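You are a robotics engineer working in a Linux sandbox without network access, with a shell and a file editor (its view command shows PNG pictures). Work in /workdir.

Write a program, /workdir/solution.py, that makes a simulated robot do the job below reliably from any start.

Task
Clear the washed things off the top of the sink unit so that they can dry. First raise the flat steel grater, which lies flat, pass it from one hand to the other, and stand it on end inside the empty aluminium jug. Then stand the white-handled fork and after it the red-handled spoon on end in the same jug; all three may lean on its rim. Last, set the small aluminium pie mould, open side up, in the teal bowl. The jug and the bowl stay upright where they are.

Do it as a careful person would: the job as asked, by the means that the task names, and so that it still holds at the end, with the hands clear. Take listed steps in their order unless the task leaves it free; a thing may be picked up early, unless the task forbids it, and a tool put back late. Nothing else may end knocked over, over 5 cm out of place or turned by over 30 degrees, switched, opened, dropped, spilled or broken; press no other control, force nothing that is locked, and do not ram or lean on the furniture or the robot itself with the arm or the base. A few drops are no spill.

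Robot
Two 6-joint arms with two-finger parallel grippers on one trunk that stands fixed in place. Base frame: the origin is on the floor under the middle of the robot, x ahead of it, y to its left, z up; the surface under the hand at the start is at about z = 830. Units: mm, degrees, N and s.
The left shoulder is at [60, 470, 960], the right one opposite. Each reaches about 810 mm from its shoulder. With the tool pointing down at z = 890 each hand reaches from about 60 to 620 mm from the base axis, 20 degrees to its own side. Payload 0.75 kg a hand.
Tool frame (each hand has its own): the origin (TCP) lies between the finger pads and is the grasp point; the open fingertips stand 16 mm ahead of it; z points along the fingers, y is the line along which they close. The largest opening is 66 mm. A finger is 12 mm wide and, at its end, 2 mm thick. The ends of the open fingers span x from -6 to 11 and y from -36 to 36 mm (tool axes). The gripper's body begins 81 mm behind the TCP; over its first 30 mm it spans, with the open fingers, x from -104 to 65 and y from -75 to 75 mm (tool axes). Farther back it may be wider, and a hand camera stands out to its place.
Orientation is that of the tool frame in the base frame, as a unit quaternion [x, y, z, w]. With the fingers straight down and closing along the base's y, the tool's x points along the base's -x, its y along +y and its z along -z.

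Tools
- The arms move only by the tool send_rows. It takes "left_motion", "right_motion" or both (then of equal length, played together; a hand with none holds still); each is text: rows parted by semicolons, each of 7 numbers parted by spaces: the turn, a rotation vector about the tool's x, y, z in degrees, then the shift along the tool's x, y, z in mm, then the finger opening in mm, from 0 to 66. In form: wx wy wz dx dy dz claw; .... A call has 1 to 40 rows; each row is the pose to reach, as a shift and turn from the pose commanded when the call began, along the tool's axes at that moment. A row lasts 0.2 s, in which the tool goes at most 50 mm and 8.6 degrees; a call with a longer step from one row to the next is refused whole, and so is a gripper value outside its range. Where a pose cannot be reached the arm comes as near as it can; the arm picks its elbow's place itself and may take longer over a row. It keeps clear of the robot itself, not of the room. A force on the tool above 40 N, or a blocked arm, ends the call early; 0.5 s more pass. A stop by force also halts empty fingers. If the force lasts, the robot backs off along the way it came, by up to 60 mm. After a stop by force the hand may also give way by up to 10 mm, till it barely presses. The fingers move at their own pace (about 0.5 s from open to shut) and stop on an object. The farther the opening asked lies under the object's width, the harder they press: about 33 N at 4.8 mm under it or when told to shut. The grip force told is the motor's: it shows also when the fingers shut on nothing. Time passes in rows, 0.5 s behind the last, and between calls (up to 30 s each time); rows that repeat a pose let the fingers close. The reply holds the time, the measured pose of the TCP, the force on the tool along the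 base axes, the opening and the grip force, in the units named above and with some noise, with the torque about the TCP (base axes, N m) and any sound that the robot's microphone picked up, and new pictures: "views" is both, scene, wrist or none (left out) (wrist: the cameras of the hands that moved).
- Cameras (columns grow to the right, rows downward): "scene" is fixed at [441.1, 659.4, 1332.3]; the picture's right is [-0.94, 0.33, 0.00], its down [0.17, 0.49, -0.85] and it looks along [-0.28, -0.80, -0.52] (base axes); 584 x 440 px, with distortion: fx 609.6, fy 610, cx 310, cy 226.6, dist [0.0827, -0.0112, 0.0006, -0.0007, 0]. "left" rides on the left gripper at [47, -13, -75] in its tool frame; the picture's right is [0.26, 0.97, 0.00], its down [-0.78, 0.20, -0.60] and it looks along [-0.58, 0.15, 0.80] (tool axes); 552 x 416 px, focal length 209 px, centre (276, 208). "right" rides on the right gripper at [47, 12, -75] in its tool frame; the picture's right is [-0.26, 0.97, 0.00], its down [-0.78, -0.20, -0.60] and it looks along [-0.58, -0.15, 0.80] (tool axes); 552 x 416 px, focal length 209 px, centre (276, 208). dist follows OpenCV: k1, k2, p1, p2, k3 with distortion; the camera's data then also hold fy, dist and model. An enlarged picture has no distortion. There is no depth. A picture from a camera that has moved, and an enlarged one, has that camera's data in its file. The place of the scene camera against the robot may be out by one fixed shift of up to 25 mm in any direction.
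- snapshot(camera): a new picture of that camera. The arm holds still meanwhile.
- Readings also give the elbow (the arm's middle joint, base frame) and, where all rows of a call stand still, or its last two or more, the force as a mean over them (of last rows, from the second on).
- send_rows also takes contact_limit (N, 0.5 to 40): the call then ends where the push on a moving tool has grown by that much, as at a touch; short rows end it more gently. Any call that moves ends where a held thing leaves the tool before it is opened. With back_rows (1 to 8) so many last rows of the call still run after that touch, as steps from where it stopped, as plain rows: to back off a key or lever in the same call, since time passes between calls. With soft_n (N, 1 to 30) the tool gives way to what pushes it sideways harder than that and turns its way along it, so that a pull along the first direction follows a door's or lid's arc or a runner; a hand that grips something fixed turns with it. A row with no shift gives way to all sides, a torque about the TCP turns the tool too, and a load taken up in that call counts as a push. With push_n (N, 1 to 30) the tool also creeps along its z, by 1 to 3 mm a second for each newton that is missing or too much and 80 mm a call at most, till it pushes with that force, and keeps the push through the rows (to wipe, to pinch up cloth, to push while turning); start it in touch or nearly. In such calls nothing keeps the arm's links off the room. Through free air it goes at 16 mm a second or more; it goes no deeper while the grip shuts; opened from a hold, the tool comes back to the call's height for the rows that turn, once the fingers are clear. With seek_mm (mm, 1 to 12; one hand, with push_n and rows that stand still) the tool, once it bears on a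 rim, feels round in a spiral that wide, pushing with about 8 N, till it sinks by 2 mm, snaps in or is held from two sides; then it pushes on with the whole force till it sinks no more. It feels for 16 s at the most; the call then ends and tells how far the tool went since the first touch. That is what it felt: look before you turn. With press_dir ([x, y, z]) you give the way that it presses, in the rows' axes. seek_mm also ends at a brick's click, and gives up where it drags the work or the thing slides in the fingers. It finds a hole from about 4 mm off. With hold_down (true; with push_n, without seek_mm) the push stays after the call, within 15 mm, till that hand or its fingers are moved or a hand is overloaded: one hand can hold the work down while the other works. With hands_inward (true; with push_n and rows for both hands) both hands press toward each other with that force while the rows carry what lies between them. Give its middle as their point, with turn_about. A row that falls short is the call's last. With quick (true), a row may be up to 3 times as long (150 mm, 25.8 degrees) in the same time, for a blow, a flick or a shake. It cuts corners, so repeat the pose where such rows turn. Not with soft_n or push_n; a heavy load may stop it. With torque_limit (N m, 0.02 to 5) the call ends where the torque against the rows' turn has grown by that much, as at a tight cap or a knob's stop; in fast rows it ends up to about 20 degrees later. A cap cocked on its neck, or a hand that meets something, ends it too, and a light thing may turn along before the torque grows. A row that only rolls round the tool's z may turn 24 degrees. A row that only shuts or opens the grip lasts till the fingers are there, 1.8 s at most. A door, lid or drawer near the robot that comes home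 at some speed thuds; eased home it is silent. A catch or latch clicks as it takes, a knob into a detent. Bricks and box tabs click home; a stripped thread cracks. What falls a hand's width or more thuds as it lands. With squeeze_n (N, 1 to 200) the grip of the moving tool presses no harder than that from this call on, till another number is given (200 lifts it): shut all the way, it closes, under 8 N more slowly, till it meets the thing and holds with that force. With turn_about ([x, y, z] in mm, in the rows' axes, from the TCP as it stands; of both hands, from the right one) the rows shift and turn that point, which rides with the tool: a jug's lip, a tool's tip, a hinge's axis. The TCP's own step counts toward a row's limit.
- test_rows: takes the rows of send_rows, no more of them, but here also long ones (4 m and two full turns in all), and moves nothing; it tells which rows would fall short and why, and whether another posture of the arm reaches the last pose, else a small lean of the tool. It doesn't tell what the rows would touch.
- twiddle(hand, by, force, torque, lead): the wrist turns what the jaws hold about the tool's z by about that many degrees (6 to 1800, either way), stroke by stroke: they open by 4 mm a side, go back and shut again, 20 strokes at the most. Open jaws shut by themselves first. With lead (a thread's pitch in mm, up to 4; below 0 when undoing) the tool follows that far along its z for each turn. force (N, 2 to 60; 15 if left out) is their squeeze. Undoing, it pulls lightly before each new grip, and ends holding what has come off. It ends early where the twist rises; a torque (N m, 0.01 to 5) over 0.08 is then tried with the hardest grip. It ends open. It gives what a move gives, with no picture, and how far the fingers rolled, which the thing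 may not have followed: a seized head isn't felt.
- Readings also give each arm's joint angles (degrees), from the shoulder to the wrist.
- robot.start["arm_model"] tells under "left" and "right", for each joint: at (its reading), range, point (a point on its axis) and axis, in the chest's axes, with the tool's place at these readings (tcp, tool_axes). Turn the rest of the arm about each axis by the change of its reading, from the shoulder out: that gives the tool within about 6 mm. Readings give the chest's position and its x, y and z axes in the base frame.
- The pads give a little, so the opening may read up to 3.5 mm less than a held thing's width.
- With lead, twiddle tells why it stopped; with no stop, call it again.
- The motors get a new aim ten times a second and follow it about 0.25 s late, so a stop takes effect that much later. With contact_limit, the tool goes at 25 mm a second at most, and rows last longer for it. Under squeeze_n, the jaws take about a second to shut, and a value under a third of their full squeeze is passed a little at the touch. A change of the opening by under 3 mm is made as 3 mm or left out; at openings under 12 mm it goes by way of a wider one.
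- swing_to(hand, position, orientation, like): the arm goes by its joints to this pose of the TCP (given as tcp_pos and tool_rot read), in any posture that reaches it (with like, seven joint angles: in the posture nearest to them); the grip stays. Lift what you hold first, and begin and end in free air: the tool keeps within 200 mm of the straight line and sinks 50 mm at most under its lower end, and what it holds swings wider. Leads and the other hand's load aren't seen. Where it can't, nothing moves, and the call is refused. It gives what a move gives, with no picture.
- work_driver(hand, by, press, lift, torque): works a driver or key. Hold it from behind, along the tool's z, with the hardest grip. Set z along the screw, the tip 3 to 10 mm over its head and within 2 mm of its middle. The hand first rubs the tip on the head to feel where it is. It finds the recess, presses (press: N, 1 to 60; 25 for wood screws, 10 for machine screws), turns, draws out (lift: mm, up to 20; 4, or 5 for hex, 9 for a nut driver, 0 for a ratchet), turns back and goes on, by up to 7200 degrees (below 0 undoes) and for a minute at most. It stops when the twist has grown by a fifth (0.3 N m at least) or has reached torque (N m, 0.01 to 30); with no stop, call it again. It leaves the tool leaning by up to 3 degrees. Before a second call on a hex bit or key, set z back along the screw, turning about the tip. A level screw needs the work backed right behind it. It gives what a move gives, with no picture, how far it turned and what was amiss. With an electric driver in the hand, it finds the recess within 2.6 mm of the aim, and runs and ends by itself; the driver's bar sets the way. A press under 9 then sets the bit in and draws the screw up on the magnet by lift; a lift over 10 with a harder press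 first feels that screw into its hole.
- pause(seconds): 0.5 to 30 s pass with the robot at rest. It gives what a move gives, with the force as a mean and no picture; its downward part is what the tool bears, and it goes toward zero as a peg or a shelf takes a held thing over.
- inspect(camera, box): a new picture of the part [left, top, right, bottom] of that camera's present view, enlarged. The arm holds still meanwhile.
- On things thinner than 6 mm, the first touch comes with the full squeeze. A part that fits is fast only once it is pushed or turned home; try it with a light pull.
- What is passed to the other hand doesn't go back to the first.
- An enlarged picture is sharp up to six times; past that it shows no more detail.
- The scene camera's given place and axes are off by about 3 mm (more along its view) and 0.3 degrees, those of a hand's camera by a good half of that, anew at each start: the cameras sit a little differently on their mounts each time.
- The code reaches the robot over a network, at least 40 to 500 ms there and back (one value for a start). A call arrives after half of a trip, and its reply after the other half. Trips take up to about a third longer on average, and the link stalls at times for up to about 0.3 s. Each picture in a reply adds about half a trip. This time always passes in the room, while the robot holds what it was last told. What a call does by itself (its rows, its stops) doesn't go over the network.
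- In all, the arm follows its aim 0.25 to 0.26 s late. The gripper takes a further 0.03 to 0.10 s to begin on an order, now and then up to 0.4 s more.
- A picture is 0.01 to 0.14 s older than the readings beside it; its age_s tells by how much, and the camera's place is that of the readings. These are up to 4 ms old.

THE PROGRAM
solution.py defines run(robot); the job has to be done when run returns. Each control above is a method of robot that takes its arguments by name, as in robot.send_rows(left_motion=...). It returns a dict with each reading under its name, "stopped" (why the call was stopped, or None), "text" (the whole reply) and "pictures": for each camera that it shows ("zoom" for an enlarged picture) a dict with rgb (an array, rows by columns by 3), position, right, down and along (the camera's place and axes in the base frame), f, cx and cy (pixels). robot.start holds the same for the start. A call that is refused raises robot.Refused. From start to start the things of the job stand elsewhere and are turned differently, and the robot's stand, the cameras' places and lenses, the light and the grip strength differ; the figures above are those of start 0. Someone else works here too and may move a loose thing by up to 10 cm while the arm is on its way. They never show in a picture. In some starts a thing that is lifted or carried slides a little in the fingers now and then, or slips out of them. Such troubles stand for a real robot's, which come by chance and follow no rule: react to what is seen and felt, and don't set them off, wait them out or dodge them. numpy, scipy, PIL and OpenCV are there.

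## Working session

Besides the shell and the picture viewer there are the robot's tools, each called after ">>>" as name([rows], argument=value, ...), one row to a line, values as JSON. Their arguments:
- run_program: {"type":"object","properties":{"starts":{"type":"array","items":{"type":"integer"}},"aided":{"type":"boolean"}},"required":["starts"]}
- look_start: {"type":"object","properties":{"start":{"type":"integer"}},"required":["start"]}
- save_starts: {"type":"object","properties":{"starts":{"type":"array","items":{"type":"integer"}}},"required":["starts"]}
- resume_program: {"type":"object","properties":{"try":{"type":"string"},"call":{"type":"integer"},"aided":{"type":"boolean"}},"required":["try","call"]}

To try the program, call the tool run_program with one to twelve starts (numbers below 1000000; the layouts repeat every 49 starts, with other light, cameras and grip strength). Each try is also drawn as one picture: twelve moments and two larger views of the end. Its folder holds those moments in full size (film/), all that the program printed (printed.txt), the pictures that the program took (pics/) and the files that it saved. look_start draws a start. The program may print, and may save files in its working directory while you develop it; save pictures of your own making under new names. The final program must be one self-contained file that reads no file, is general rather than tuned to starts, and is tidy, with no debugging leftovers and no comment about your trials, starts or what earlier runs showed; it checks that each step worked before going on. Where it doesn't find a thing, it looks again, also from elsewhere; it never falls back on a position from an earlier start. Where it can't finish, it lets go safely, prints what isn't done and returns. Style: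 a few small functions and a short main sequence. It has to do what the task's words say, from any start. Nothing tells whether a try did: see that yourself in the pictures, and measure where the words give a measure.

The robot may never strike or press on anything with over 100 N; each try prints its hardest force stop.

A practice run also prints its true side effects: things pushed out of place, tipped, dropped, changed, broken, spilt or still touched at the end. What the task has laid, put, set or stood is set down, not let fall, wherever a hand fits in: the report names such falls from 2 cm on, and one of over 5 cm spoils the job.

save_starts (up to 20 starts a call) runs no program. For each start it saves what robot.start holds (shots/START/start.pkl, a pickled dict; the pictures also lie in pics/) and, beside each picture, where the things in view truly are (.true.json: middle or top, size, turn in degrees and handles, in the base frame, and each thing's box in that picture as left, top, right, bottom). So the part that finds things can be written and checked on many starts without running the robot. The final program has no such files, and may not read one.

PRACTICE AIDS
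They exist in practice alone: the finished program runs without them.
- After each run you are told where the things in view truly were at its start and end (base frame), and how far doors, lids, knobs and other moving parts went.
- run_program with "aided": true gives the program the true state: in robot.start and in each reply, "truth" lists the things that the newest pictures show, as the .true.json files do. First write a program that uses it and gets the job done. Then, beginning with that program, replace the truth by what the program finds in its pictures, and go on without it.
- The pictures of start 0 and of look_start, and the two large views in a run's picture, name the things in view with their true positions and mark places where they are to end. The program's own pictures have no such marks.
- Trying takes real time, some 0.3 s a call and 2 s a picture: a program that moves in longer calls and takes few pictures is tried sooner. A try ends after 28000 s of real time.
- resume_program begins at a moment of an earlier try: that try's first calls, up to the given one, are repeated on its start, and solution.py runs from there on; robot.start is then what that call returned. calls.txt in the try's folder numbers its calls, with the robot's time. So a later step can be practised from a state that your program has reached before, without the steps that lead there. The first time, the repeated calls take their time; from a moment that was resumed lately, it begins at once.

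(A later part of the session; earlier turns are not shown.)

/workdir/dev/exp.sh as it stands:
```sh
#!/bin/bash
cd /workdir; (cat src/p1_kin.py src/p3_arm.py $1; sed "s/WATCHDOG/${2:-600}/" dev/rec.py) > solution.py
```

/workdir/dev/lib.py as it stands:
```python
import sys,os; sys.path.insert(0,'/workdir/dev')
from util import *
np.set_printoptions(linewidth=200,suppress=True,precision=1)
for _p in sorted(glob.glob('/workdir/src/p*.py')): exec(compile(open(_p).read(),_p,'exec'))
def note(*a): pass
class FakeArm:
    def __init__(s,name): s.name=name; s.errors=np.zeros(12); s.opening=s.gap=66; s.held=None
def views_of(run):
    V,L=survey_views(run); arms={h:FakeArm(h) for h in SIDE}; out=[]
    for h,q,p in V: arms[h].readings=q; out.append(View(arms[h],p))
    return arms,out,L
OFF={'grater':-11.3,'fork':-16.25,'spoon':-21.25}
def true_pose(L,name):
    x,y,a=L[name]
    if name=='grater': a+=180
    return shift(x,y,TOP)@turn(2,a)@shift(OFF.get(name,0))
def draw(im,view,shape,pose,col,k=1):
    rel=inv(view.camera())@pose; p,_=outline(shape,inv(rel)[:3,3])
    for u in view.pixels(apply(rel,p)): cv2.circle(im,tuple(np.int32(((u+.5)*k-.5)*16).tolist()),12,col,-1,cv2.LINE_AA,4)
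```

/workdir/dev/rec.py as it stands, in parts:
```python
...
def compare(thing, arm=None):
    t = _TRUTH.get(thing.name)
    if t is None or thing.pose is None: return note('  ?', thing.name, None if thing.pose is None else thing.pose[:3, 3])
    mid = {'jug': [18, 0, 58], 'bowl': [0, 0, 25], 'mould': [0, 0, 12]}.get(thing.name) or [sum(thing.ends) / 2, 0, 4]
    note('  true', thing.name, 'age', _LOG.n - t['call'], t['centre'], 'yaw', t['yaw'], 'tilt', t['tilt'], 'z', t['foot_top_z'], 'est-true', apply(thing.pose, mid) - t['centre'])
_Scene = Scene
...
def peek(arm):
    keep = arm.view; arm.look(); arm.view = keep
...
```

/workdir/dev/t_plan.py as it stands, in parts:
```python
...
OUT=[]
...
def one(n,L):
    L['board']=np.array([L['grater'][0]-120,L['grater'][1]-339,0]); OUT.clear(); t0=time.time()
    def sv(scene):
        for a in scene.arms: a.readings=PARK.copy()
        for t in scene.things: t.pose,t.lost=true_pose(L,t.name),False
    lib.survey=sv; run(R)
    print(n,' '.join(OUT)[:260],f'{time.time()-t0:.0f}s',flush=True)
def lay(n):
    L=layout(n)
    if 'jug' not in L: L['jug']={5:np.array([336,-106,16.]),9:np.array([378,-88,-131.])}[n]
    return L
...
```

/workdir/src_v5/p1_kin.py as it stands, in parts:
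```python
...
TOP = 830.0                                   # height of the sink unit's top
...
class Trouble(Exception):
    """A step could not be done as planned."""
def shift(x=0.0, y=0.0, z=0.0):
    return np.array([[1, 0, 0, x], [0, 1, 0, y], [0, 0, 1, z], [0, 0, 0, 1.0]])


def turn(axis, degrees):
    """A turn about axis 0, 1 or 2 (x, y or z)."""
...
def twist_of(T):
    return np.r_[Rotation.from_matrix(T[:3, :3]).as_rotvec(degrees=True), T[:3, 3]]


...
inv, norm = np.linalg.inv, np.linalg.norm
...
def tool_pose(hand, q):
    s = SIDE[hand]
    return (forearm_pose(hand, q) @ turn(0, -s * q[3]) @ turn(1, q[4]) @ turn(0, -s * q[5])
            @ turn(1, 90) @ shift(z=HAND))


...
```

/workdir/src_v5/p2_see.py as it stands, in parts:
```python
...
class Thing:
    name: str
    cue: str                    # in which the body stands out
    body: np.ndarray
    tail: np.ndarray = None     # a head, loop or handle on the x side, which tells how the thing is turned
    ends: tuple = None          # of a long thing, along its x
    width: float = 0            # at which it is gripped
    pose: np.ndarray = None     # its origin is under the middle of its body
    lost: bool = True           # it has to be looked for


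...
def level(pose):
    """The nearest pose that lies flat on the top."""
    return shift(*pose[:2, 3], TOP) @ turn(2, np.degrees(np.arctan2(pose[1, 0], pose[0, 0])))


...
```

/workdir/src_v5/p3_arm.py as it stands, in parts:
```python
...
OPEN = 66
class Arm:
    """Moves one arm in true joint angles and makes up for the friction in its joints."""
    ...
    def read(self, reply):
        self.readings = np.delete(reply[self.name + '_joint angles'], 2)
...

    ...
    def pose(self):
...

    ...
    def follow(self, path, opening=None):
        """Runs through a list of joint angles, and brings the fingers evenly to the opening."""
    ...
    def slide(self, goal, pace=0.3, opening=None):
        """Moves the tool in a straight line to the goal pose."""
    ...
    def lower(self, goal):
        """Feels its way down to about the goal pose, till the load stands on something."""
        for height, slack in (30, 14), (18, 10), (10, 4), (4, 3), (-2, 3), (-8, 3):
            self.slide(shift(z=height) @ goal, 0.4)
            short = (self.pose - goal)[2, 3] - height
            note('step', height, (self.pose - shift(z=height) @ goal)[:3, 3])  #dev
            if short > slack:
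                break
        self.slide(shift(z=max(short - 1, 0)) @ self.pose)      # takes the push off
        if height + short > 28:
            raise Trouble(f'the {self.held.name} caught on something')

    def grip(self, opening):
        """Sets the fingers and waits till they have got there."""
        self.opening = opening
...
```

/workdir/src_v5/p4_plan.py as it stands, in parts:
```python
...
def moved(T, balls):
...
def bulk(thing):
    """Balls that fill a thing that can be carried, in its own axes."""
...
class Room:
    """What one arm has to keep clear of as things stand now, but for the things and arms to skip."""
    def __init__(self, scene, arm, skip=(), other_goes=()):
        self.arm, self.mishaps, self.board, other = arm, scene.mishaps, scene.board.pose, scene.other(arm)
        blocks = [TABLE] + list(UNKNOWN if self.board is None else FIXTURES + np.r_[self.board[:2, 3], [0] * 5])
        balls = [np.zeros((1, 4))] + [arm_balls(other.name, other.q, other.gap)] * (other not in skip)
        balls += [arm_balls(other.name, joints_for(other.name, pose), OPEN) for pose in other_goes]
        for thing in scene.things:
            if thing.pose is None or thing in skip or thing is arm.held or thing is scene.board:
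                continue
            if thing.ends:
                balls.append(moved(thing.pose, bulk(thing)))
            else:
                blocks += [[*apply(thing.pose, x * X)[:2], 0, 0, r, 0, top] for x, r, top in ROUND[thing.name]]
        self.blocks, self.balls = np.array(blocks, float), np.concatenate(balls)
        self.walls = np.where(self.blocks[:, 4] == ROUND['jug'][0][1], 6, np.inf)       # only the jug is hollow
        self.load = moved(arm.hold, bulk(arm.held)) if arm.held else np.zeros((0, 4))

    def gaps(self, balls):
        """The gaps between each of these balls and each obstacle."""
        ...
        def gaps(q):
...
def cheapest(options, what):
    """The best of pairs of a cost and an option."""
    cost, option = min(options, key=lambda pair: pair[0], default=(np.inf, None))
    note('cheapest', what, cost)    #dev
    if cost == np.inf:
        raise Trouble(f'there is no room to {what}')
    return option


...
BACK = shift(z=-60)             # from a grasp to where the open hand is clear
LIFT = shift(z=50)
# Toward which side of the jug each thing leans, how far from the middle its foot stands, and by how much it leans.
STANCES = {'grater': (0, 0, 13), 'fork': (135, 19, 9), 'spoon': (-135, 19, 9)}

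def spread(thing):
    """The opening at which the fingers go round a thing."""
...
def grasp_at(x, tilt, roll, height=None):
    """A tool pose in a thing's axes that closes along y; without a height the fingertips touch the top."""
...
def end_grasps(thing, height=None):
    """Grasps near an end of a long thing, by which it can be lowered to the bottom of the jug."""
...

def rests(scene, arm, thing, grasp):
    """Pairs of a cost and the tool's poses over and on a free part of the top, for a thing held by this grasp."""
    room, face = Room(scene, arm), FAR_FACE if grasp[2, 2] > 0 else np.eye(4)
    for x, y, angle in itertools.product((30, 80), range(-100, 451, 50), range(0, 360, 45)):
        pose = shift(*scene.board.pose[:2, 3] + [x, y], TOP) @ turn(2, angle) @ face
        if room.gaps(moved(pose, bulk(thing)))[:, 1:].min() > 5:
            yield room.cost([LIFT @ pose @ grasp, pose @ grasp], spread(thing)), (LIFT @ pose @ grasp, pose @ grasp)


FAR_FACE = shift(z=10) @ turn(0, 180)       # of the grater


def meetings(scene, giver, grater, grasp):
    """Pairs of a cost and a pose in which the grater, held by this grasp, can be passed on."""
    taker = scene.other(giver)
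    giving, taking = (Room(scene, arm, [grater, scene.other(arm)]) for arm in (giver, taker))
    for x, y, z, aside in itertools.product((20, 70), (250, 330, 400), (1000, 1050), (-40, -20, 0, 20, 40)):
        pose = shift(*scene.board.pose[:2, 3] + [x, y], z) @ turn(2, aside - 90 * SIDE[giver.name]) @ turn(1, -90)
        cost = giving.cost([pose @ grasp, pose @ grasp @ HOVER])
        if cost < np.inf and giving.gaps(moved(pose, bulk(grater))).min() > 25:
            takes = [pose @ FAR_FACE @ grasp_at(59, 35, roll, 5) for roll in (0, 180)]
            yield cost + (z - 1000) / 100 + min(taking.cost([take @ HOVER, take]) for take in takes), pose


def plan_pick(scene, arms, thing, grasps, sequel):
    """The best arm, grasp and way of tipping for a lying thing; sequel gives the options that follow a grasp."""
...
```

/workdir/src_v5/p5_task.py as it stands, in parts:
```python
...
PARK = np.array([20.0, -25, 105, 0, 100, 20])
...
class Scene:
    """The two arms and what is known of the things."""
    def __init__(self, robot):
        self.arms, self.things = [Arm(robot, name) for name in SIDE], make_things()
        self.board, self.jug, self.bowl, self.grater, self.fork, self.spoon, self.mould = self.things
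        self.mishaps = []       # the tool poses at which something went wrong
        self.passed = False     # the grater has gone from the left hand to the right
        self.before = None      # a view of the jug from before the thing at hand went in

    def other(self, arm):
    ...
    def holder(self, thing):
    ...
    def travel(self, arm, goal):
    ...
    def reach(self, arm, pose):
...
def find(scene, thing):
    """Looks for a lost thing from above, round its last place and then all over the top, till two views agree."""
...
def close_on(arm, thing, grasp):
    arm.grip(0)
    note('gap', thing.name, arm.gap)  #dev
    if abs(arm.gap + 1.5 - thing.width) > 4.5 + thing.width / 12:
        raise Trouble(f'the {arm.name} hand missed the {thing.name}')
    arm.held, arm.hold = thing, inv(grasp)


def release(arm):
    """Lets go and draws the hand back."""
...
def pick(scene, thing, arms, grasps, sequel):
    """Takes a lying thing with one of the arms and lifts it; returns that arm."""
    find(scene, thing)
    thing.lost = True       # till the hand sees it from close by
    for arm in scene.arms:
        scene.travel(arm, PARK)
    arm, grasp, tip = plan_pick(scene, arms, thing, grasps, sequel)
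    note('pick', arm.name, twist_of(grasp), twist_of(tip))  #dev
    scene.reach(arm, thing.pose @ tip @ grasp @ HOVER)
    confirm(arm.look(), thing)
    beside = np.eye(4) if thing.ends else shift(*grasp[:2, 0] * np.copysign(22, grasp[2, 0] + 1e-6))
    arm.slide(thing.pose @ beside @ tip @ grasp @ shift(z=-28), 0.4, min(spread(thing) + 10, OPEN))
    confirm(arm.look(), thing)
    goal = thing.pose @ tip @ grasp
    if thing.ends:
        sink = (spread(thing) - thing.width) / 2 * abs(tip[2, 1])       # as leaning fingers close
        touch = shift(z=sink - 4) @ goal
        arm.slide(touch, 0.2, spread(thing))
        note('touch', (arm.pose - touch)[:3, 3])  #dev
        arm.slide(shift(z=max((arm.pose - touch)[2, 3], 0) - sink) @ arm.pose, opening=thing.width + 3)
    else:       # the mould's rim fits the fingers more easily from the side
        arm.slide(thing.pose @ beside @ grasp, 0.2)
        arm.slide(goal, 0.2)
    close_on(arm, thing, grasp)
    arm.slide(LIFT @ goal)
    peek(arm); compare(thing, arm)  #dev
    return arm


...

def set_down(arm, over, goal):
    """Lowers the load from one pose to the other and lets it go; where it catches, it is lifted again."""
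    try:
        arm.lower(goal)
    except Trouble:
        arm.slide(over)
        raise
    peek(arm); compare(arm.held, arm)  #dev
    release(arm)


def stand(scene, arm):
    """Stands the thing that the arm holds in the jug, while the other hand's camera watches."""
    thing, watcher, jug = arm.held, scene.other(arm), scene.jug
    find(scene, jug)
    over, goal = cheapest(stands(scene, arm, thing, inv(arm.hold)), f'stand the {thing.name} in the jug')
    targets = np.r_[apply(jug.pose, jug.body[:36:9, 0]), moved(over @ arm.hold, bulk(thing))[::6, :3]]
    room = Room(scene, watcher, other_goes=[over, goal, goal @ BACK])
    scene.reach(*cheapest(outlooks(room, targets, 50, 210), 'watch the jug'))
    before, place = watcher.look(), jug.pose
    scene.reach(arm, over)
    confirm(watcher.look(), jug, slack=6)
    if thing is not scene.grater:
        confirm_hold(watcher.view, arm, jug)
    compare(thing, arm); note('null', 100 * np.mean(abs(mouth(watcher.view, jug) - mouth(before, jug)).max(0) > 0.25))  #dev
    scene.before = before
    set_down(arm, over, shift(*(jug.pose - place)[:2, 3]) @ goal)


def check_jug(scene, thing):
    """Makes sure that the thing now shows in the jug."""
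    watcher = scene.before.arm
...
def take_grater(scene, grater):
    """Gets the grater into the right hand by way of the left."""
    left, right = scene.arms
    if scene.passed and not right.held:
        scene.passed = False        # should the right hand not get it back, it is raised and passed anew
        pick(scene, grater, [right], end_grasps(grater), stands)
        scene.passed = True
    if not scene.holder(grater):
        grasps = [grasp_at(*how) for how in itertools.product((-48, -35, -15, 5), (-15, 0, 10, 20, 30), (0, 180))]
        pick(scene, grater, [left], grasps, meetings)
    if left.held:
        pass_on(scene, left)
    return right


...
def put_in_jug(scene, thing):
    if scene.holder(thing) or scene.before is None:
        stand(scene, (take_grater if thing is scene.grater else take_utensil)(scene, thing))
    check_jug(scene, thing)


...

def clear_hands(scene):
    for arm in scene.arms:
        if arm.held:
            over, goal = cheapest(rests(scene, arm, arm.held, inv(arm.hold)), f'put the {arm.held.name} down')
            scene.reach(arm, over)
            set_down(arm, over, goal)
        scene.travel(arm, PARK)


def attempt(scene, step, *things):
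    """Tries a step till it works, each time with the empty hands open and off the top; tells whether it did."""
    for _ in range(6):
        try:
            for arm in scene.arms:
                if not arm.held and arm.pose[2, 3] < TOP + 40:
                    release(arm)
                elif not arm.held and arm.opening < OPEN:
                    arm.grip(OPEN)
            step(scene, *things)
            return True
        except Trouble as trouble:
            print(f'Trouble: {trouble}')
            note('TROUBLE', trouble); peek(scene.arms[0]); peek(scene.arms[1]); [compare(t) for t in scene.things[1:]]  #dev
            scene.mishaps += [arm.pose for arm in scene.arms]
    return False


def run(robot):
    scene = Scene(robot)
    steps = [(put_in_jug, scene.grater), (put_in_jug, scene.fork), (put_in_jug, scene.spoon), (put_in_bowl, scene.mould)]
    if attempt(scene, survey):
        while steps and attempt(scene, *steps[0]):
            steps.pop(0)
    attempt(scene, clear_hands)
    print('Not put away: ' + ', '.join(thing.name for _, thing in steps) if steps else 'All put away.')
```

```bash
cd /workdir; python3 - <<'EOF'
p='src/p5_task.py'; s=open(p).read()
s=s.replace("shift(z=sink - 4)","shift(z=sink - 3.5)")
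s=s.replace('''        arm.slide(shift(z=max((arm.pose - touch)[2, 3], 0) - sink) @ arm.pose, opening=thing.width + 3)
''','''        if sink < 2:        # else the push on the top is needed for it
            arm.slide(shift(z=max((arm.pose - touch)[2, 3], 0)) @ arm.pose, opening=thing.width + 3)
''')
s=s.replace('''        raise Trouble(f'the {arm.name} hand missed''','''        thing.lost = thing.pose[2, 3] < TOP + 20
        raise Trouble(f'the {arm.name} hand missed''')
open(p,'w').write(s)
EOF
cat > /tmp/t12.py <<'EOF'
import sys; sys.path.insert(0,'/workdir/dev')
from t_plan import *
import lib
for name,x,y,a,n in (('spoon',72,135,-5,3),('spoon',44,126,22,4),('spoon',113,168,-168,None),('grater',86,327,-176,None)):
    J={3:(25,214),4:(-7,177)}.get(n) or ((40,233) if name=='spoon' else (87,231))
    for n in range(39):
        L=lay(n); L['board']=np.array([L['grater'][0]-120,L['grater'][1]-339,0])
        if norm(L['jug'][:2]-L['board'][:2]-J)<1.5: break
    sc=Scene(R)
    for A in sc.arms: A.readings=PARK.copy()
    for t in sc.things: t.pose,t.lost=true_pose(L,t.name),False
    for t in (sc.grater,sc.fork,sc.spoon):
        if t.name==name: break
        s,f,l=STANCES[t.name]; t.pose=shift(*sc.jug.pose[:2,3],TOP+4)@turn(2,s)@shift(f)@turn(1,l)@turn(1,-90)@shift(-t.ends[0],0,-4)
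    t=getattr(sc,name); t.pose=shift(*L['board'][:2]+[x,y],TOP)@turn(2,a); t0=time.time()
    G=[grasp_at(*how) for how in itertools.product(range(-50,56,15),(-45,-30,-15,0,15,30,45),(0,180))]
    try: A,g,tip=plan_pick(sc,sc.arms,t,G,rests); print(n,name,OUT[-1],A.name,twist_of(g),twist_of(tip)[0],'%.0fs'%(time.time()-t0))
    except Trouble as e: print(n,e,'%.0fs'%(time.time()-t0))
EOF
python3 /tmp/t12.py
```

```text
3 spoon ts31 right [178.5   0.   23.5  55.    0.   16. ] 7.999999999999998 2s
4 spoon ts78 right [  0. 180.   0.  55.   0.  15.] 16.0 1s
28 spoon ts27 right [-166.3   -0.    68.9   55.     0.    18.1] -16.0 1s
30 grater tg7 left [-166.3   -0.    68.9   55.     0.    18.1] 4.999999999999999 1s
```

```bash
cd /workdir; for r in runs/01[345]_*; do echo -n "${r#runs/01} "; awk '/take the grater over/{f=1} /change grater/{g=1} f{print} g&&/true grater/{exit}' $r/log.txt | grep -E "true grater|gap grater" | sed -E 's/\[[0-9]+ t[0-9]+\]//; s/ +true grater age [0-9]+ \[[^]]*\] yaw [-0-9.]+//; s/ z \[[^]]*\]//; s/\.[0-9]//g; s/est-true//; s/gap grater//' | tr '\n' '|' | tr -d ',' | cut -c1-200; echo; done | grep -v '^$'
```

```text
3_start10  tilt 2  [-0 5 -6]|  44| tilt 2  [-2 5 -8]| tilt 8  [-0 5 -6]| tilt 9  [0 4 -6]| tilt 12  [1 4 -5]|
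3_start12  tilt 1  [-4 -2 9]|  45| tilt 1  [-5 -3 8]| tilt 9  [-2 -1 6]| tilt 11  [-2 -0 6]| tilt 12  [-3 -0 6]|
3_start13  tilt 0  [4 -1 2]|  46| tilt 1  [2 -3 2]| tilt 10  [2 0 3]| tilt 11  [3 -1 2]| tilt 11  [2 -2 3]|
3_start14  tilt 1  [0 4 1]|  43| tilt 1  [-0 3 3]| tilt 8  [5 -4 2]| tilt 9  [5 -5 2]| tilt 15  [1 -2 3]|
3_start16  tilt 1  [5 4 8]|  45| tilt 1  [3 2 8]| tilt 10  [7 3 8]| tilt 10  [8 2 8]| tilt 13  [5 4 9]|
3_start6  tilt 1  [7 6 1]|  45| tilt 1  [6 4 0]| tilt 10  [8 4 1]| tilt 4  [4 4 2]| tilt 23  [43 4 7]|
3_start7  tilt 1  [3 5 -2]|  45| tilt 1  [2 4 -3]| tilt 10  [4 7 -3]| tilt 11  [5 7 -4]| tilt 12  [4 6 -3]|
3_start9  tilt 1  [6 0 7]|  44| tilt 2  [5 -1 6]| tilt 10  [10 -1 7]| tilt 10  [9 -2 6]| tilt 13  [6 -2 7]|
4_start0  tilt 1  [-7 2 1]|  45| tilt 1  [-8 0 2]| tilt 13  [-5 -0 3]| tilt 15  [-3 -1 1]| tilt 22  [-8 -0 4]|
4_start1  tilt 1  [2 -0 -4]|  47| tilt 1  [2 -2 -5]| tilt 14  [-0 1 -6]| tilt 14  [-0 0 -7]| tilt 14  [-1 1 -3]|
4_start11  tilt 0  [-2 1 4]|  45| tilt 0  [-2 0 5]| tilt 8  [-3 2 5]| tilt 7  [-3 3 4]| tilt 10  [-6 3 4]|
4_start17  tilt 1  [4 2 -1]|  45| tilt 1  [5 0 -0]| tilt 8  [4 2 1]| tilt 8  [4 2 0]| tilt 11  [1 2 1]|
4_start20  tilt 1  [-2 -0 -3]|  46| tilt 1  [-1 -2 -4]| tilt 13  [-6 4 -5]| tilt 13  [-6 4 -4]| tilt 12  [-5 3 -4]|
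4_start3  tilt 3  [3 5 6]|  44| tilt 3  [3 4 5]| tilt 6  [4 3 4]| tilt 7  [5 2 4]| tilt 13  [-2 3 5]|
4_start30  tilt 1  [0 3 -4]|  44| tilt 1  [-0 2 -6]| tilt 13  [-0 -0 -6]| tilt 13  [0 0 -6]| tilt 15  [-0 4 0]|
4_start34  tilt 0  [-2 -4 -2]|  46| tilt 0  [-3 -5 -4]| tilt 14  [-6 -0 -3]| tilt 13  [-6 -0 -2]| tilt 13  [-6 0 -2]|
4_start4  tilt 0  [3 -1 0]|  46| tilt 0  [2 -3 -1]| tilt 13  [4 -2 -1]| tilt 15  [5 -1 -1]| tilt 18  [2 -1 -1]|
4_start5  tilt 0  [3 -0 2]|  44| tilt 0  [2 -1 2]| tilt 12  [5 -2 5]| tilt 13  [7 -2 4]| tilt 18  [1 -2 5]|
4_start6  tilt 1  [6 4 -2]|  45| tilt 1  [6 2 -3]| tilt 6  [0 4 -1]| tilt 6  [2 4 -2]| tilt 7  [0 4 -2]|
4_start8  tilt 1  [1 -2 -1]|  45| tilt 1  [0 -3 -2]| tilt 14  [-1 0 -2]| tilt 13  [-0 -0 -2]| tilt 15  [-2 1 -1]|
5_start11  tilt 3  [-0 2 0]|  44| tilt 2  [-2 1 0]| tilt 10  [0 3 1]| tilt 11  [0 3 0]| tilt 17  [-3 3 2]|
5_start15  tilt 5  [0 8 7]|  43| tilt 4  [1 7 7]| tilt 8  [8 3 7]| tilt 8  [8 4 6]| tilt 15  [-0 4 8]|
5_start17  tilt 1  [2 1 -2]|  45| tilt 2  [3 -0 -1]| tilt 12  [4 3 -0]| tilt 13  [5 2 -1]| tilt 15  [3 2 -1]|
5_start18  tilt 3  [6 7 -3]|  43| tilt 2  [7 6 -4]| tilt 10  [13 2 -5]| tilt 10  [12 1 -5]| tilt 16  [5 5 -3]|
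5_start19  tilt 1  [-2 0 -1]|  45| tilt 0  [-3 0 -1]| tilt 13  [-1 -1 -1]| tilt 15  [0 -1 -2]| tilt 19  [-2 1 -0]|
5_start21  tilt 1  [-0 -2 -3]|  46| tilt 1  [-2 -3 -4]| tilt 14  [-0 0 -2]| tilt 16  [0 -0 -3]| tilt 15  [0 0 -2]|
5_start22  tilt 1  [5 -6 0]|  45| tilt 1  [5 -7 -1]| tilt 12  [3 -4 -0]| tilt 13  [3 -4 -1]| tilt 16  [1 -4 -0]|
5_start23  tilt 3  [4 2 2]|  43| tilt 3  [3 1 3]| tilt 9  [7 -0 3]| tilt 12  [10 -0 3]| tilt 18  [3 -1 5]|
5_start24  tilt 2  [-6 0 -3]|  46| tilt 2  [-5 -1 -4]| tilt 13  [-5 1 -3]| tilt 14  [-5 3 -4]| tilt 16  [-8 4 -3]|
5_start25  tilt 5  [-1 1 5]|  43| tilt 4  [-1 -0 4]| tilt 9  [1 -1 3]| tilt 10  [1 -0 2]| tilt 15  [-5 0 4]|
5_start26  tilt 1  [6 -0 -3]|  45| tilt 0  [4 -1 -5]| tilt 13  [5 2 -2]| tilt 14  [6 0 -3]| tilt 17  [3 1 -2]|
5_start3  tilt 0  [3 7 0]|  44| tilt 0  [3 6 -0]| tilt 12  [5 2 -0]| tilt 13  [6 2 -1]| tilt 18  [0 2 -0]|
```

```bash
cd /workdir; python3 - <<'EOF'
p='src/p3_arm.py'; s=open(p).read()
s=s.replace('''        """Feels its way down to about the goal pose, till the load stands on something."""''','''        """Feels its way down to about the goal pose, till the load stands on something; tells how high that was."""''')
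s=s.replace('''        if height + short > 28:
            raise Trouble(f'the {self.held.name} caught on something')
''','''        return height + short
''')
open(p,'w').write(s)

p='src/p5_task.py'; s=open(p).read()
s=s.replace('''def set_down(arm, over, goal):
    """Lowers the load from one pose to the other and lets it go; where it catches, it is lifted again."""
    try:
        arm.lower(goal)
    except Trouble:
''','''def set_down(arm, over, goal, leeway=28):
    """Lowers the load from one pose to the other and lets it go; where it catches, it is lifted again."""
    try:
        if arm.lower(goal) > leeway:
            raise Trouble(f'the {arm.held.name} caught on something')
    except Trouble:
''')
s=s.replace('''    scene.before = before
    set_down(arm, over, shift(*(jug.pose - place)[:2, 3]) @ goal)
''','''    try:
        set_down(arm, over, shift(*(jug.pose - place)[:2, 3]) @ goal)
    finally:
        scene.before = None if arm.held else before
''')
s=s.replace("        self.before = None      # a view of the jug from before the thing at hand went in","        self.before = None      # once the thing at hand has been let go in the jug, a view of the jug without it")
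s=s.replace('''        scene.passed = False        # should the right hand not get it back, it is raised and passed anew
        pick(scene, grater, [right], end_grasps(grater), stands)
        scene.passed = True
    if not scene.holder(grater):
''','''        pick(scene, grater, [right], end_grasps(grater), stands)
    elif not scene.holder(grater):
''')
s=s.replace("    if scene.holder(thing) or scene.before is None:","    if scene.before is None:")
a=s.index('def clear_hands'); b=s.index('def run(')
s=s[:a]+'''def clear_hands(scene):
    """Lays what the hands hold on the top and parks the arms."""
    for arm, thing in [(arm, arm.held) for arm in scene.arms]:
        if thing:
            over, goal = cheapest(rests(scene, arm, thing, inv(arm.hold)), f'put the {thing.name} down')
            scene.reach(arm, over)
            set_down(arm, over, goal, leeway=np.inf)
            thing.pose, thing.lost = level(thing.pose), True
        scene.travel(arm, PARK)


def lay_anew(scene, thing):
    """Moves a thing that lies or is held awkwardly to a free part of the top."""
    if thing.ends and not scene.holder(thing) and scene.before is None:
        grasps = [grasp_at(*how) for how in itertools.product(range(-50, 56, 15), range(-45, 46, 15), (0, 180))]
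        pick(scene, thing, scene.arms[thing is scene.grater and scene.passed:], grasps, rests)
    clear_hands(scene)


def attempt(scene, step, *things):
    """Tries a step till it works and tells whether it did. After the same trouble twice, its thing is laid anew."""
    troubles = []
    for _ in range(9):
        try:
            for arm in scene.arms:
                if not arm.held and arm.pose[2, 3] < TOP + 40:
                    release(arm)
                elif not arm.held and arm.opening < OPEN:
                    arm.grip(OPEN)
            if things and len(troubles) > 1 and troubles[-1] == troubles[-2]:
                lay_anew(scene, *things)
            step(scene, *things)
            return True
        except Trouble as trouble:
            print(f'Trouble: {trouble}')
            note('TROUBLE', trouble); peek(scene.arms[0]); peek(scene.arms[1]); [compare(t) for t in scene.things[1:]]  #dev
            troubles.append(str(trouble))
            scene.mishaps += [arm.pose for arm in scene.arms]
    return False


'''+s[b:]
open(p,'w').write(s)
EOF
cat > dev/t_drop.py <<'EOF'
"""whole job with ideal arms where a thing drops at a random place: t_drop.py who first last"""
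import sys; sys.path.insert(0,'/workdir/dev')
import t_plan
from t_plan import *
import lib
who=sys.argv[1]; rng=np.random.default_rng(int(sys.argv[2])); S={}
_S=lib.Scene
class Sc(_S):
    def __init__(s,r): _S.__init__(s,r); S['sc']=s
lib.Scene=Sc
def f(s,path,opening=None):
    follow(s,path,opening)
    if s.held and s.held.name+s.name[0] in who.split(',') and not S.get('done') and len(path)>9 and s.pose[2,3]>860 and rng.random()<.6:
        S['done']=1; t=s.held; sc=S['sc']; P0=tool_pose(s.name,path[rng.integers(len(path))])@s.hold; s.held=None
        room=Room(sc,s,[t,sc.other(s)])
        for k in range(300):
            P=shift(*P0[:2,3]+rng.normal(size=2)*(30+k/3),TOP)@turn(2,rng.uniform(0,360)); B=moved(P,bulk(t))
            if room.gaps(B+[0,0,4,0])[:,1:].min()>0 and B[:,0].min()>sc.board.pose[0,3]-70: break
        t.pose=P; OUT.append('DROP(%.0f,%.0f,%.0f)'%(*(P-sc.board.pose)[:2,3],twist_of(P)[2])); raise Trouble('slip')
Arm.follow=f
def pr(*a):
    if not a[0].startswith('Trouble'): OUT.append(a[0])
lib.print=pr
for n in range(int(sys.argv[2]),int(sys.argv[3])+1):
    S.clear(); L=lay(n); L['board']=np.array([L['grater'][0]-120,L['grater'][1]-339,0]); OUT.clear(); t0=time.time()
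    def sv(scene):
        for a in scene.arms: a.readings=PARK.copy()
        for t in scene.things: t.pose,t.lost=true_pose(L,t.name),False
    lib.survey=sv; run(R)
    print(n,' '.join(o.replace('there is no room to ','NR ') for o in OUT if o[0] in '!DANp' and o!='!!slip' and o[:2]!='pg')[:250],f'{time.time()-t0:.0f}s',flush=True)
EOF
export OMP_NUM_THREADS=1; (timeout 570 python3 dev/t_drop.py graterr 0 19 > /tmp/pa.txt 2>&1 &) ; timeout 570 python3 dev/t_drop.py spoonr 19 38 > /tmp/pb.txt 2>&1; sleep 5; cat /tmp/pa.txt /tmp/pb.txt
```

```text
0 DROP(104,330,-2) !!NR take the grater !!NR take the grater !!NR take the grater !!NR take the grater !!NR take the grater !!NR take the grater !!NR take the grater !!NR take the grater Not put away: grater, fork, spoon, mould 32s
1 DROP(123,144,179) !!NR take the grater !!NR take the grater !!NR take the grater !!NR take the grater !!NR take the grater !!NR take the grater !!NR take the grater !!NR take the grater Not put away: grater, fork, spoon, mould 15s
2 DROP(-9,350,-124) !!NR take the grater !!NR take the grater !!NR take the grater !!NR take the grater !!NR take the grater !!NR take the grater !!NR take the grater !!NR take the grater Not put away: grater, fork, spoon, mould 19s
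3 DROP(96,158,-153) !!NR take the grater !!NR take the grater !!NR take the grater !!NR take the grater !!NR take the grater !!NR take the grater !!NR take the grater !!NR take the grater Not put away: grater, fork, spoon, mould 7s
4 DROP(28,293,-148) !!NR take the grater !!NR take the grater !!NR take the grater !!NR take the grater !!NR take the grater !!NR take the grater !!NR take the grater !!NR take the grater Not put away: grater, fork, spoon, mould 17s
5 DROP(39,285,-173) All put away. 12s
6 DROP(44,363,175) All put away. 14s
7 DROP(70,371,-23) !!NR take the grater !!NR take the grater !!NR take the grater !!NR take the grater !!NR take the grater !!NR take the grater !!NR take the grater !!NR take the grater Not put away: grater, fork, spoon, mould 4s
8 DROP(116,288,-76) !!NR take the grater !!NR take the grater All put away. 22s
9 DROP(117,308,-88) All put away. 11s
10 DROP(-4,320,67) !!NR take the grater !!NR take the grater !!NR take the grater !!NR take the grater !!NR take the grater !!NR take the grater !!NR take the grater !!NR take the grater Not put away: grater, fork, spoon, mould 9s
11 DROP(79,315,151) !!NR take the grater !!NR take the grater !!NR take the grater !!NR take the grater !!NR take the grater !!NR take the grater !!NR take the grater !!NR take the grater Not put away: grater, fork, spoon, mould 4s
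12 DROP(43,278,12) All put away. 10s
13 DROP(31,317,173) All put away. 13s
14 DROP(15,322,-52) !!NR take the grater !!NR take the grater !!NR take the grater !!NR take the grater !!NR take the grater !!NR take the grater !!NR take the grater !!NR take the grater Not put away: grater, fork, spoon, mould 23s
15 DROP(19,334,-134) !!NR take the grater !!NR take the grater !!NR take the grater !!NR take the grater !!NR take the grater !!NR take the grater !!NR take the grater !!NR take the grater Not put away: grater, fork, spoon, mould 24s
16 DROP(83,336,88) !!NR take the grater !!NR take the grater !!NR take the grater !!NR take the grater !!NR take the grater !!NR take the grater !!NR take the grater !!NR take the grater Not put away: grater, fork, spoon, mould 36s
19 DROP(33,100,-139) All put away. 15s
20 DROP(114,111,-160) All put away. 12s
21 DROP(4,132,23) All put away. 13s
22 DROP(15,102,23) All put away. 15s
23 DROP(-11,182,-46) All put away. 16s
24 DROP(44,109,31) All put away. 16s
25 DROP(79,63,-118) All put away. 16s
26 DROP(-9,70,29) All put away. 14s
27 DROP(105,138,68) All put away. 13s
28 DROP(69,91,52) All put away. 13s
29 DROP(2,140,4) All put away. 15s
30 DROP(102,89,-150) All put away. 12s
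31 DROP(86,126,55) All put away. 13s
32 DROP(22,-8,103) All put away. 12s
33 DROP(31,116,100) All put away. 11s
34 DROP(73,104,-175) All put away. 13s
35 DROP(22,31,-64) All put away. 16s
36 DROP(93,59,53) All put away. 15s
37 DROP(22,119,8) All put away. 12s
38 DROP(49,68,43) All put away. 15s
```

```bash
cd /workdir; python3 - <<'EOF'
p='src/p5_task.py'; s=open(p).read()
s=s.replace('''        pick(scene, thing, scene.arms[thing is scene.grater and scene.passed:], grasps, rests)
''','''        pick(scene, thing, scene.arms, grasps, rests)
        scene.passed = False        # a grater that the right hand cannot get back is raised and passed anew
''')
open(p,'w').write(s)
EOF
pkill -f t_drop; export OMP_NUM_THREADS=1; (timeout 570 python3 dev/t_drop.py graterr 0 17 > /tmp/pa.txt 2>&1 &) ; timeout 570 python3 dev/t_drop.py graterl,forkl,mouldr 19 38 > /tmp/pb.txt 2>&1; sleep 100; cat /tmp/pa.txt /tmp/pb.txt | sed 's/!!NR take the grater/NR/g'
```

```text
0 DROP(104,330,-2) NR NR All put away. 22s
1 DROP(123,144,179) NR NR All put away. 23s
2 DROP(-9,350,-124) NR NR All put away. 30s
3 DROP(96,158,-153) NR NR NR NR NR NR NR NR Not put away: grater, fork, spoon, mould 6s
4 DROP(28,293,-148) NR NR NR NR NR NR NR NR Not put away: grater, fork, spoon, mould 62s
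5 DROP(39,285,-173) All put away. 9s
6 DROP(44,363,175) All put away. 12s
7 DROP(70,371,-23) NR NR NR NR NR NR NR NR Not put away: grater, fork, spoon, mould 57s
8 DROP(116,288,-76) NR NR All put away. 29s
9 DROP(117,308,-88) All put away. 10s
10 DROP(-4,320,67) NR NR NR NR NR NR NR NR Not put away: grater, fork, spoon, mould 45s
11 DROP(79,315,151) NR NR All put away. 27s
12 DROP(43,278,12) All put away. 8s
13 DROP(31,317,173) All put away. 12s
14 DROP(15,322,-52) NR NR All put away. 20s
19 DROP(148,350,-139) All put away. 11s
20 DROP(22,461,-30) All put away. 13s
21 DROP(76,330,-164) All put away. 15s
22 DROP(129,352,-175) All put away. 14s
23 DROP(148,338,-177) All put away. 14s
24 DROP(167,347,37) All put away. 13s
25 DROP(164,355,-165) All put away. 12s
26 DROP(94,367,-112) All put away. 14s
27 DROP(200,382,75) All put away. 12s
28 DROP(90,363,-148) All put away. 16s
29 DROP(8,351,-7) All put away. 13s
30 DROP(30,462,66) All put away. 11s
31 DROP(65,208,80) All put away. 14s
32 DROP(64,341,-38) All put away. 12s
33 DROP(117,369,10) All put away. 15s
34 DROP(109,344,5) All put away. 13s
35 DROP(130,347,31) All put away. 14s
36 DROP(180,334,-151) All put away. 17s
37 DROP(55,362,-36) All put away. 18s
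38 DROP(145,342,-136) All put away. 17s
```

```bash
cd /workdir; python3 - <<'EOF'
p='src/p4_plan.py'; s=open(p).read()
a=s.index('def rests('); b=s.index('def meetings(')
s=s[:a]+'''def rests(scene, arm, thing, grasp):
    """Pairs of a cost and the tool's poses over and on a free part of the top, best where the thing first lay."""
    room, face = Room(scene, arm, [thing, scene.other(arm)]), FAR_FACE if grasp[2, 2] > 0 else np.eye(4)
    places = [shift(*scene.board.pose[:2, 3] + [x, y], TOP) @ turn(2, angle)
              for x, y, angle in itertools.product((30, 80), range(-100, 451, 50), range(0, 360, 45))]
    for place in [thing.home] + places:
        if room.gaps(moved(place @ face, bulk(thing)))[:, 1:].min() > 5:
            tool = place @ face @ grasp
            cost = room.cost([LIFT @ tool, tool], spread(thing))
            yield cost + norm((place - thing.home) * [3, 3, 3, 0.05]), (LIFT @ tool, tool)


'''+s[b:]
s=s.replace("LIFT = shift(z=50)\n","LIFT = shift(z=50)\nFAR_FACE = shift(z=10) @ turn(0, 180)       # turns the grater over\n")
open(p,'w').write(s)
p='src/p2_see.py'; s=open(p).read()
s=s.replace("    lost: bool = True ","    home: np.ndarray = None     # its pose at the start\n    lost: bool = True ")
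open(p,'w').write(s)
p='src/p5_task.py'; s=open(p).read()
s=s.replace('''    for thing in scene.things:
        find(scene, thing)
''','''    for thing in scene.things:
        find(scene, thing)
        thing.home = thing.pose
''')
s=s.replace('''    for arm, thing in [(arm, arm.held) for arm in scene.arms]:
        if thing:
''','''    for arm in sorted(scene.arms, key=lambda arm: arm.held is not None):
        thing = arm.held
        if thing:
''')
open(p,'w').write(s)
EOF
sed -i 's/t.pose,t.lost=true_pose(L,t.name),False$/t.pose,t.lost=true_pose(L,t.name),False; t.home=t.pose/' dev/t_plan.py dev/t_drop.py dev/t_moved.py
pkill -f t_drop; export OMP_NUM_THREADS=1; (timeout 570 python3 dev/t_drop.py graterr 0 18 > /tmp/pa.txt 2>&1 &) ; timeout 570 python3 dev/t_drop.py graterr 19 38 > /tmp/pb.txt 2>&1;  cat /tmp/pa.txt /tmp/pb.txt | sed 's/!!NR take the grater/NR/g'
```

```text
0 DROP(104,330,-2) NR NR All put away. 20s
1 DROP(123,144,179) NR NR All put away. 26s
2 DROP(-9,350,-124) NR NR All put away. 27s
3 DROP(96,158,-153) NR NR NR NR NR NR NR NR Not put away: grater, fork, spoon, mould 8s
4 DROP(28,293,-148) NR NR All put away. 32s
5 DROP(39,285,-173) All put away. 11s
6 DROP(44,363,175) All put away. 13s
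7 DROP(70,371,-23) NR NR All put away. 20s
8 DROP(116,288,-76) NR NR All put away. 30s
9 DROP(117,308,-88) All put away. 10s
10 DROP(-4,320,67) NR NR All put away. 23s
11 DROP(79,315,151) NR NR All put away. 19s
12 DROP(43,278,12) All put away. 11s
13 DROP(31,317,173) All put away. 15s
14 DROP(15,322,-52) NR NR All put away. 20s
15 DROP(19,334,-134) NR NR All put away. 28s
16 DROP(83,336,88) NR NR All put away. 28s
17 DROP(42,293,-114) NR NR All put away. 26s
18 DROP(55,323,-170) All put away. 12s
19 DROP(47,337,-151) NR NR All put away. 24s
20 DROP(94,280,159) All put away. 11s
21 DROP(26,393,146) NR NR All put away. 26s
22 DROP(123,378,-174) All put away. 17s
23 All put away. 12s
24 DROP(60,334,73) NR NR All put away. 27s
25 DROP(66,321,159) NR NR All put away. 20s
26 DROP(109,265,-58) All put away. 10s
27 DROP(80,303,-36) All put away. 10s
28 DROP(73,321,-19) NR NR All put away. 23s
29 DROP(41,308,139) NR NR NR NR NR NR NR NR Not put away: grater, fork, spoon, mould 14s
30 DROP(-22,279,72) NR NR All put away. 21s
31 DROP(79,330,50) NR NR All put away. 28s
32 DROP(30,340,-21) NR NR All put away. 33s
33 DROP(81,294,-2) NR NR All put away. 23s
34 DROP(105,313,12) NR NR All put away. 23s
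35 DROP(161,127,90) All put away. 11s
36 DROP(134,127,-177) NR NR NR NR NR NR NR NR Not put away: grater, fork, spoon, mould 25s
37 DROP(97,341,43) NR NR All put away. 24s
38 DROP(115,229,-82) All put away. 13s
```

```bash
cd /workdir; ls; cat dev/build.sh; wc -l src/*.py
```

```text
__pycache__
dev
mont.py
pics
runs
shots
solution.py
src
src_v1
src_v2
src_v3
src_v4
src_v5
start0
tools_list.py
v
#!/bin/bash
cd /workdir
if [ "$1" = final ]; then cat src/p*.py | grep -v '#dev$' > solution.py
else (cat src/p*.py $1; sed "s/WATCHDOG/${2:-3000}/" dev/rec.py) > solution.py; fi
python3 -m py_compile solution.py && wc -l solution.py
   95 src/p1_kin.py
  289 src/p2_see.py
  105 src/p3_arm.py
  257 src/p4_plan.py
  322 src/p5_task.py
 1068 total
```

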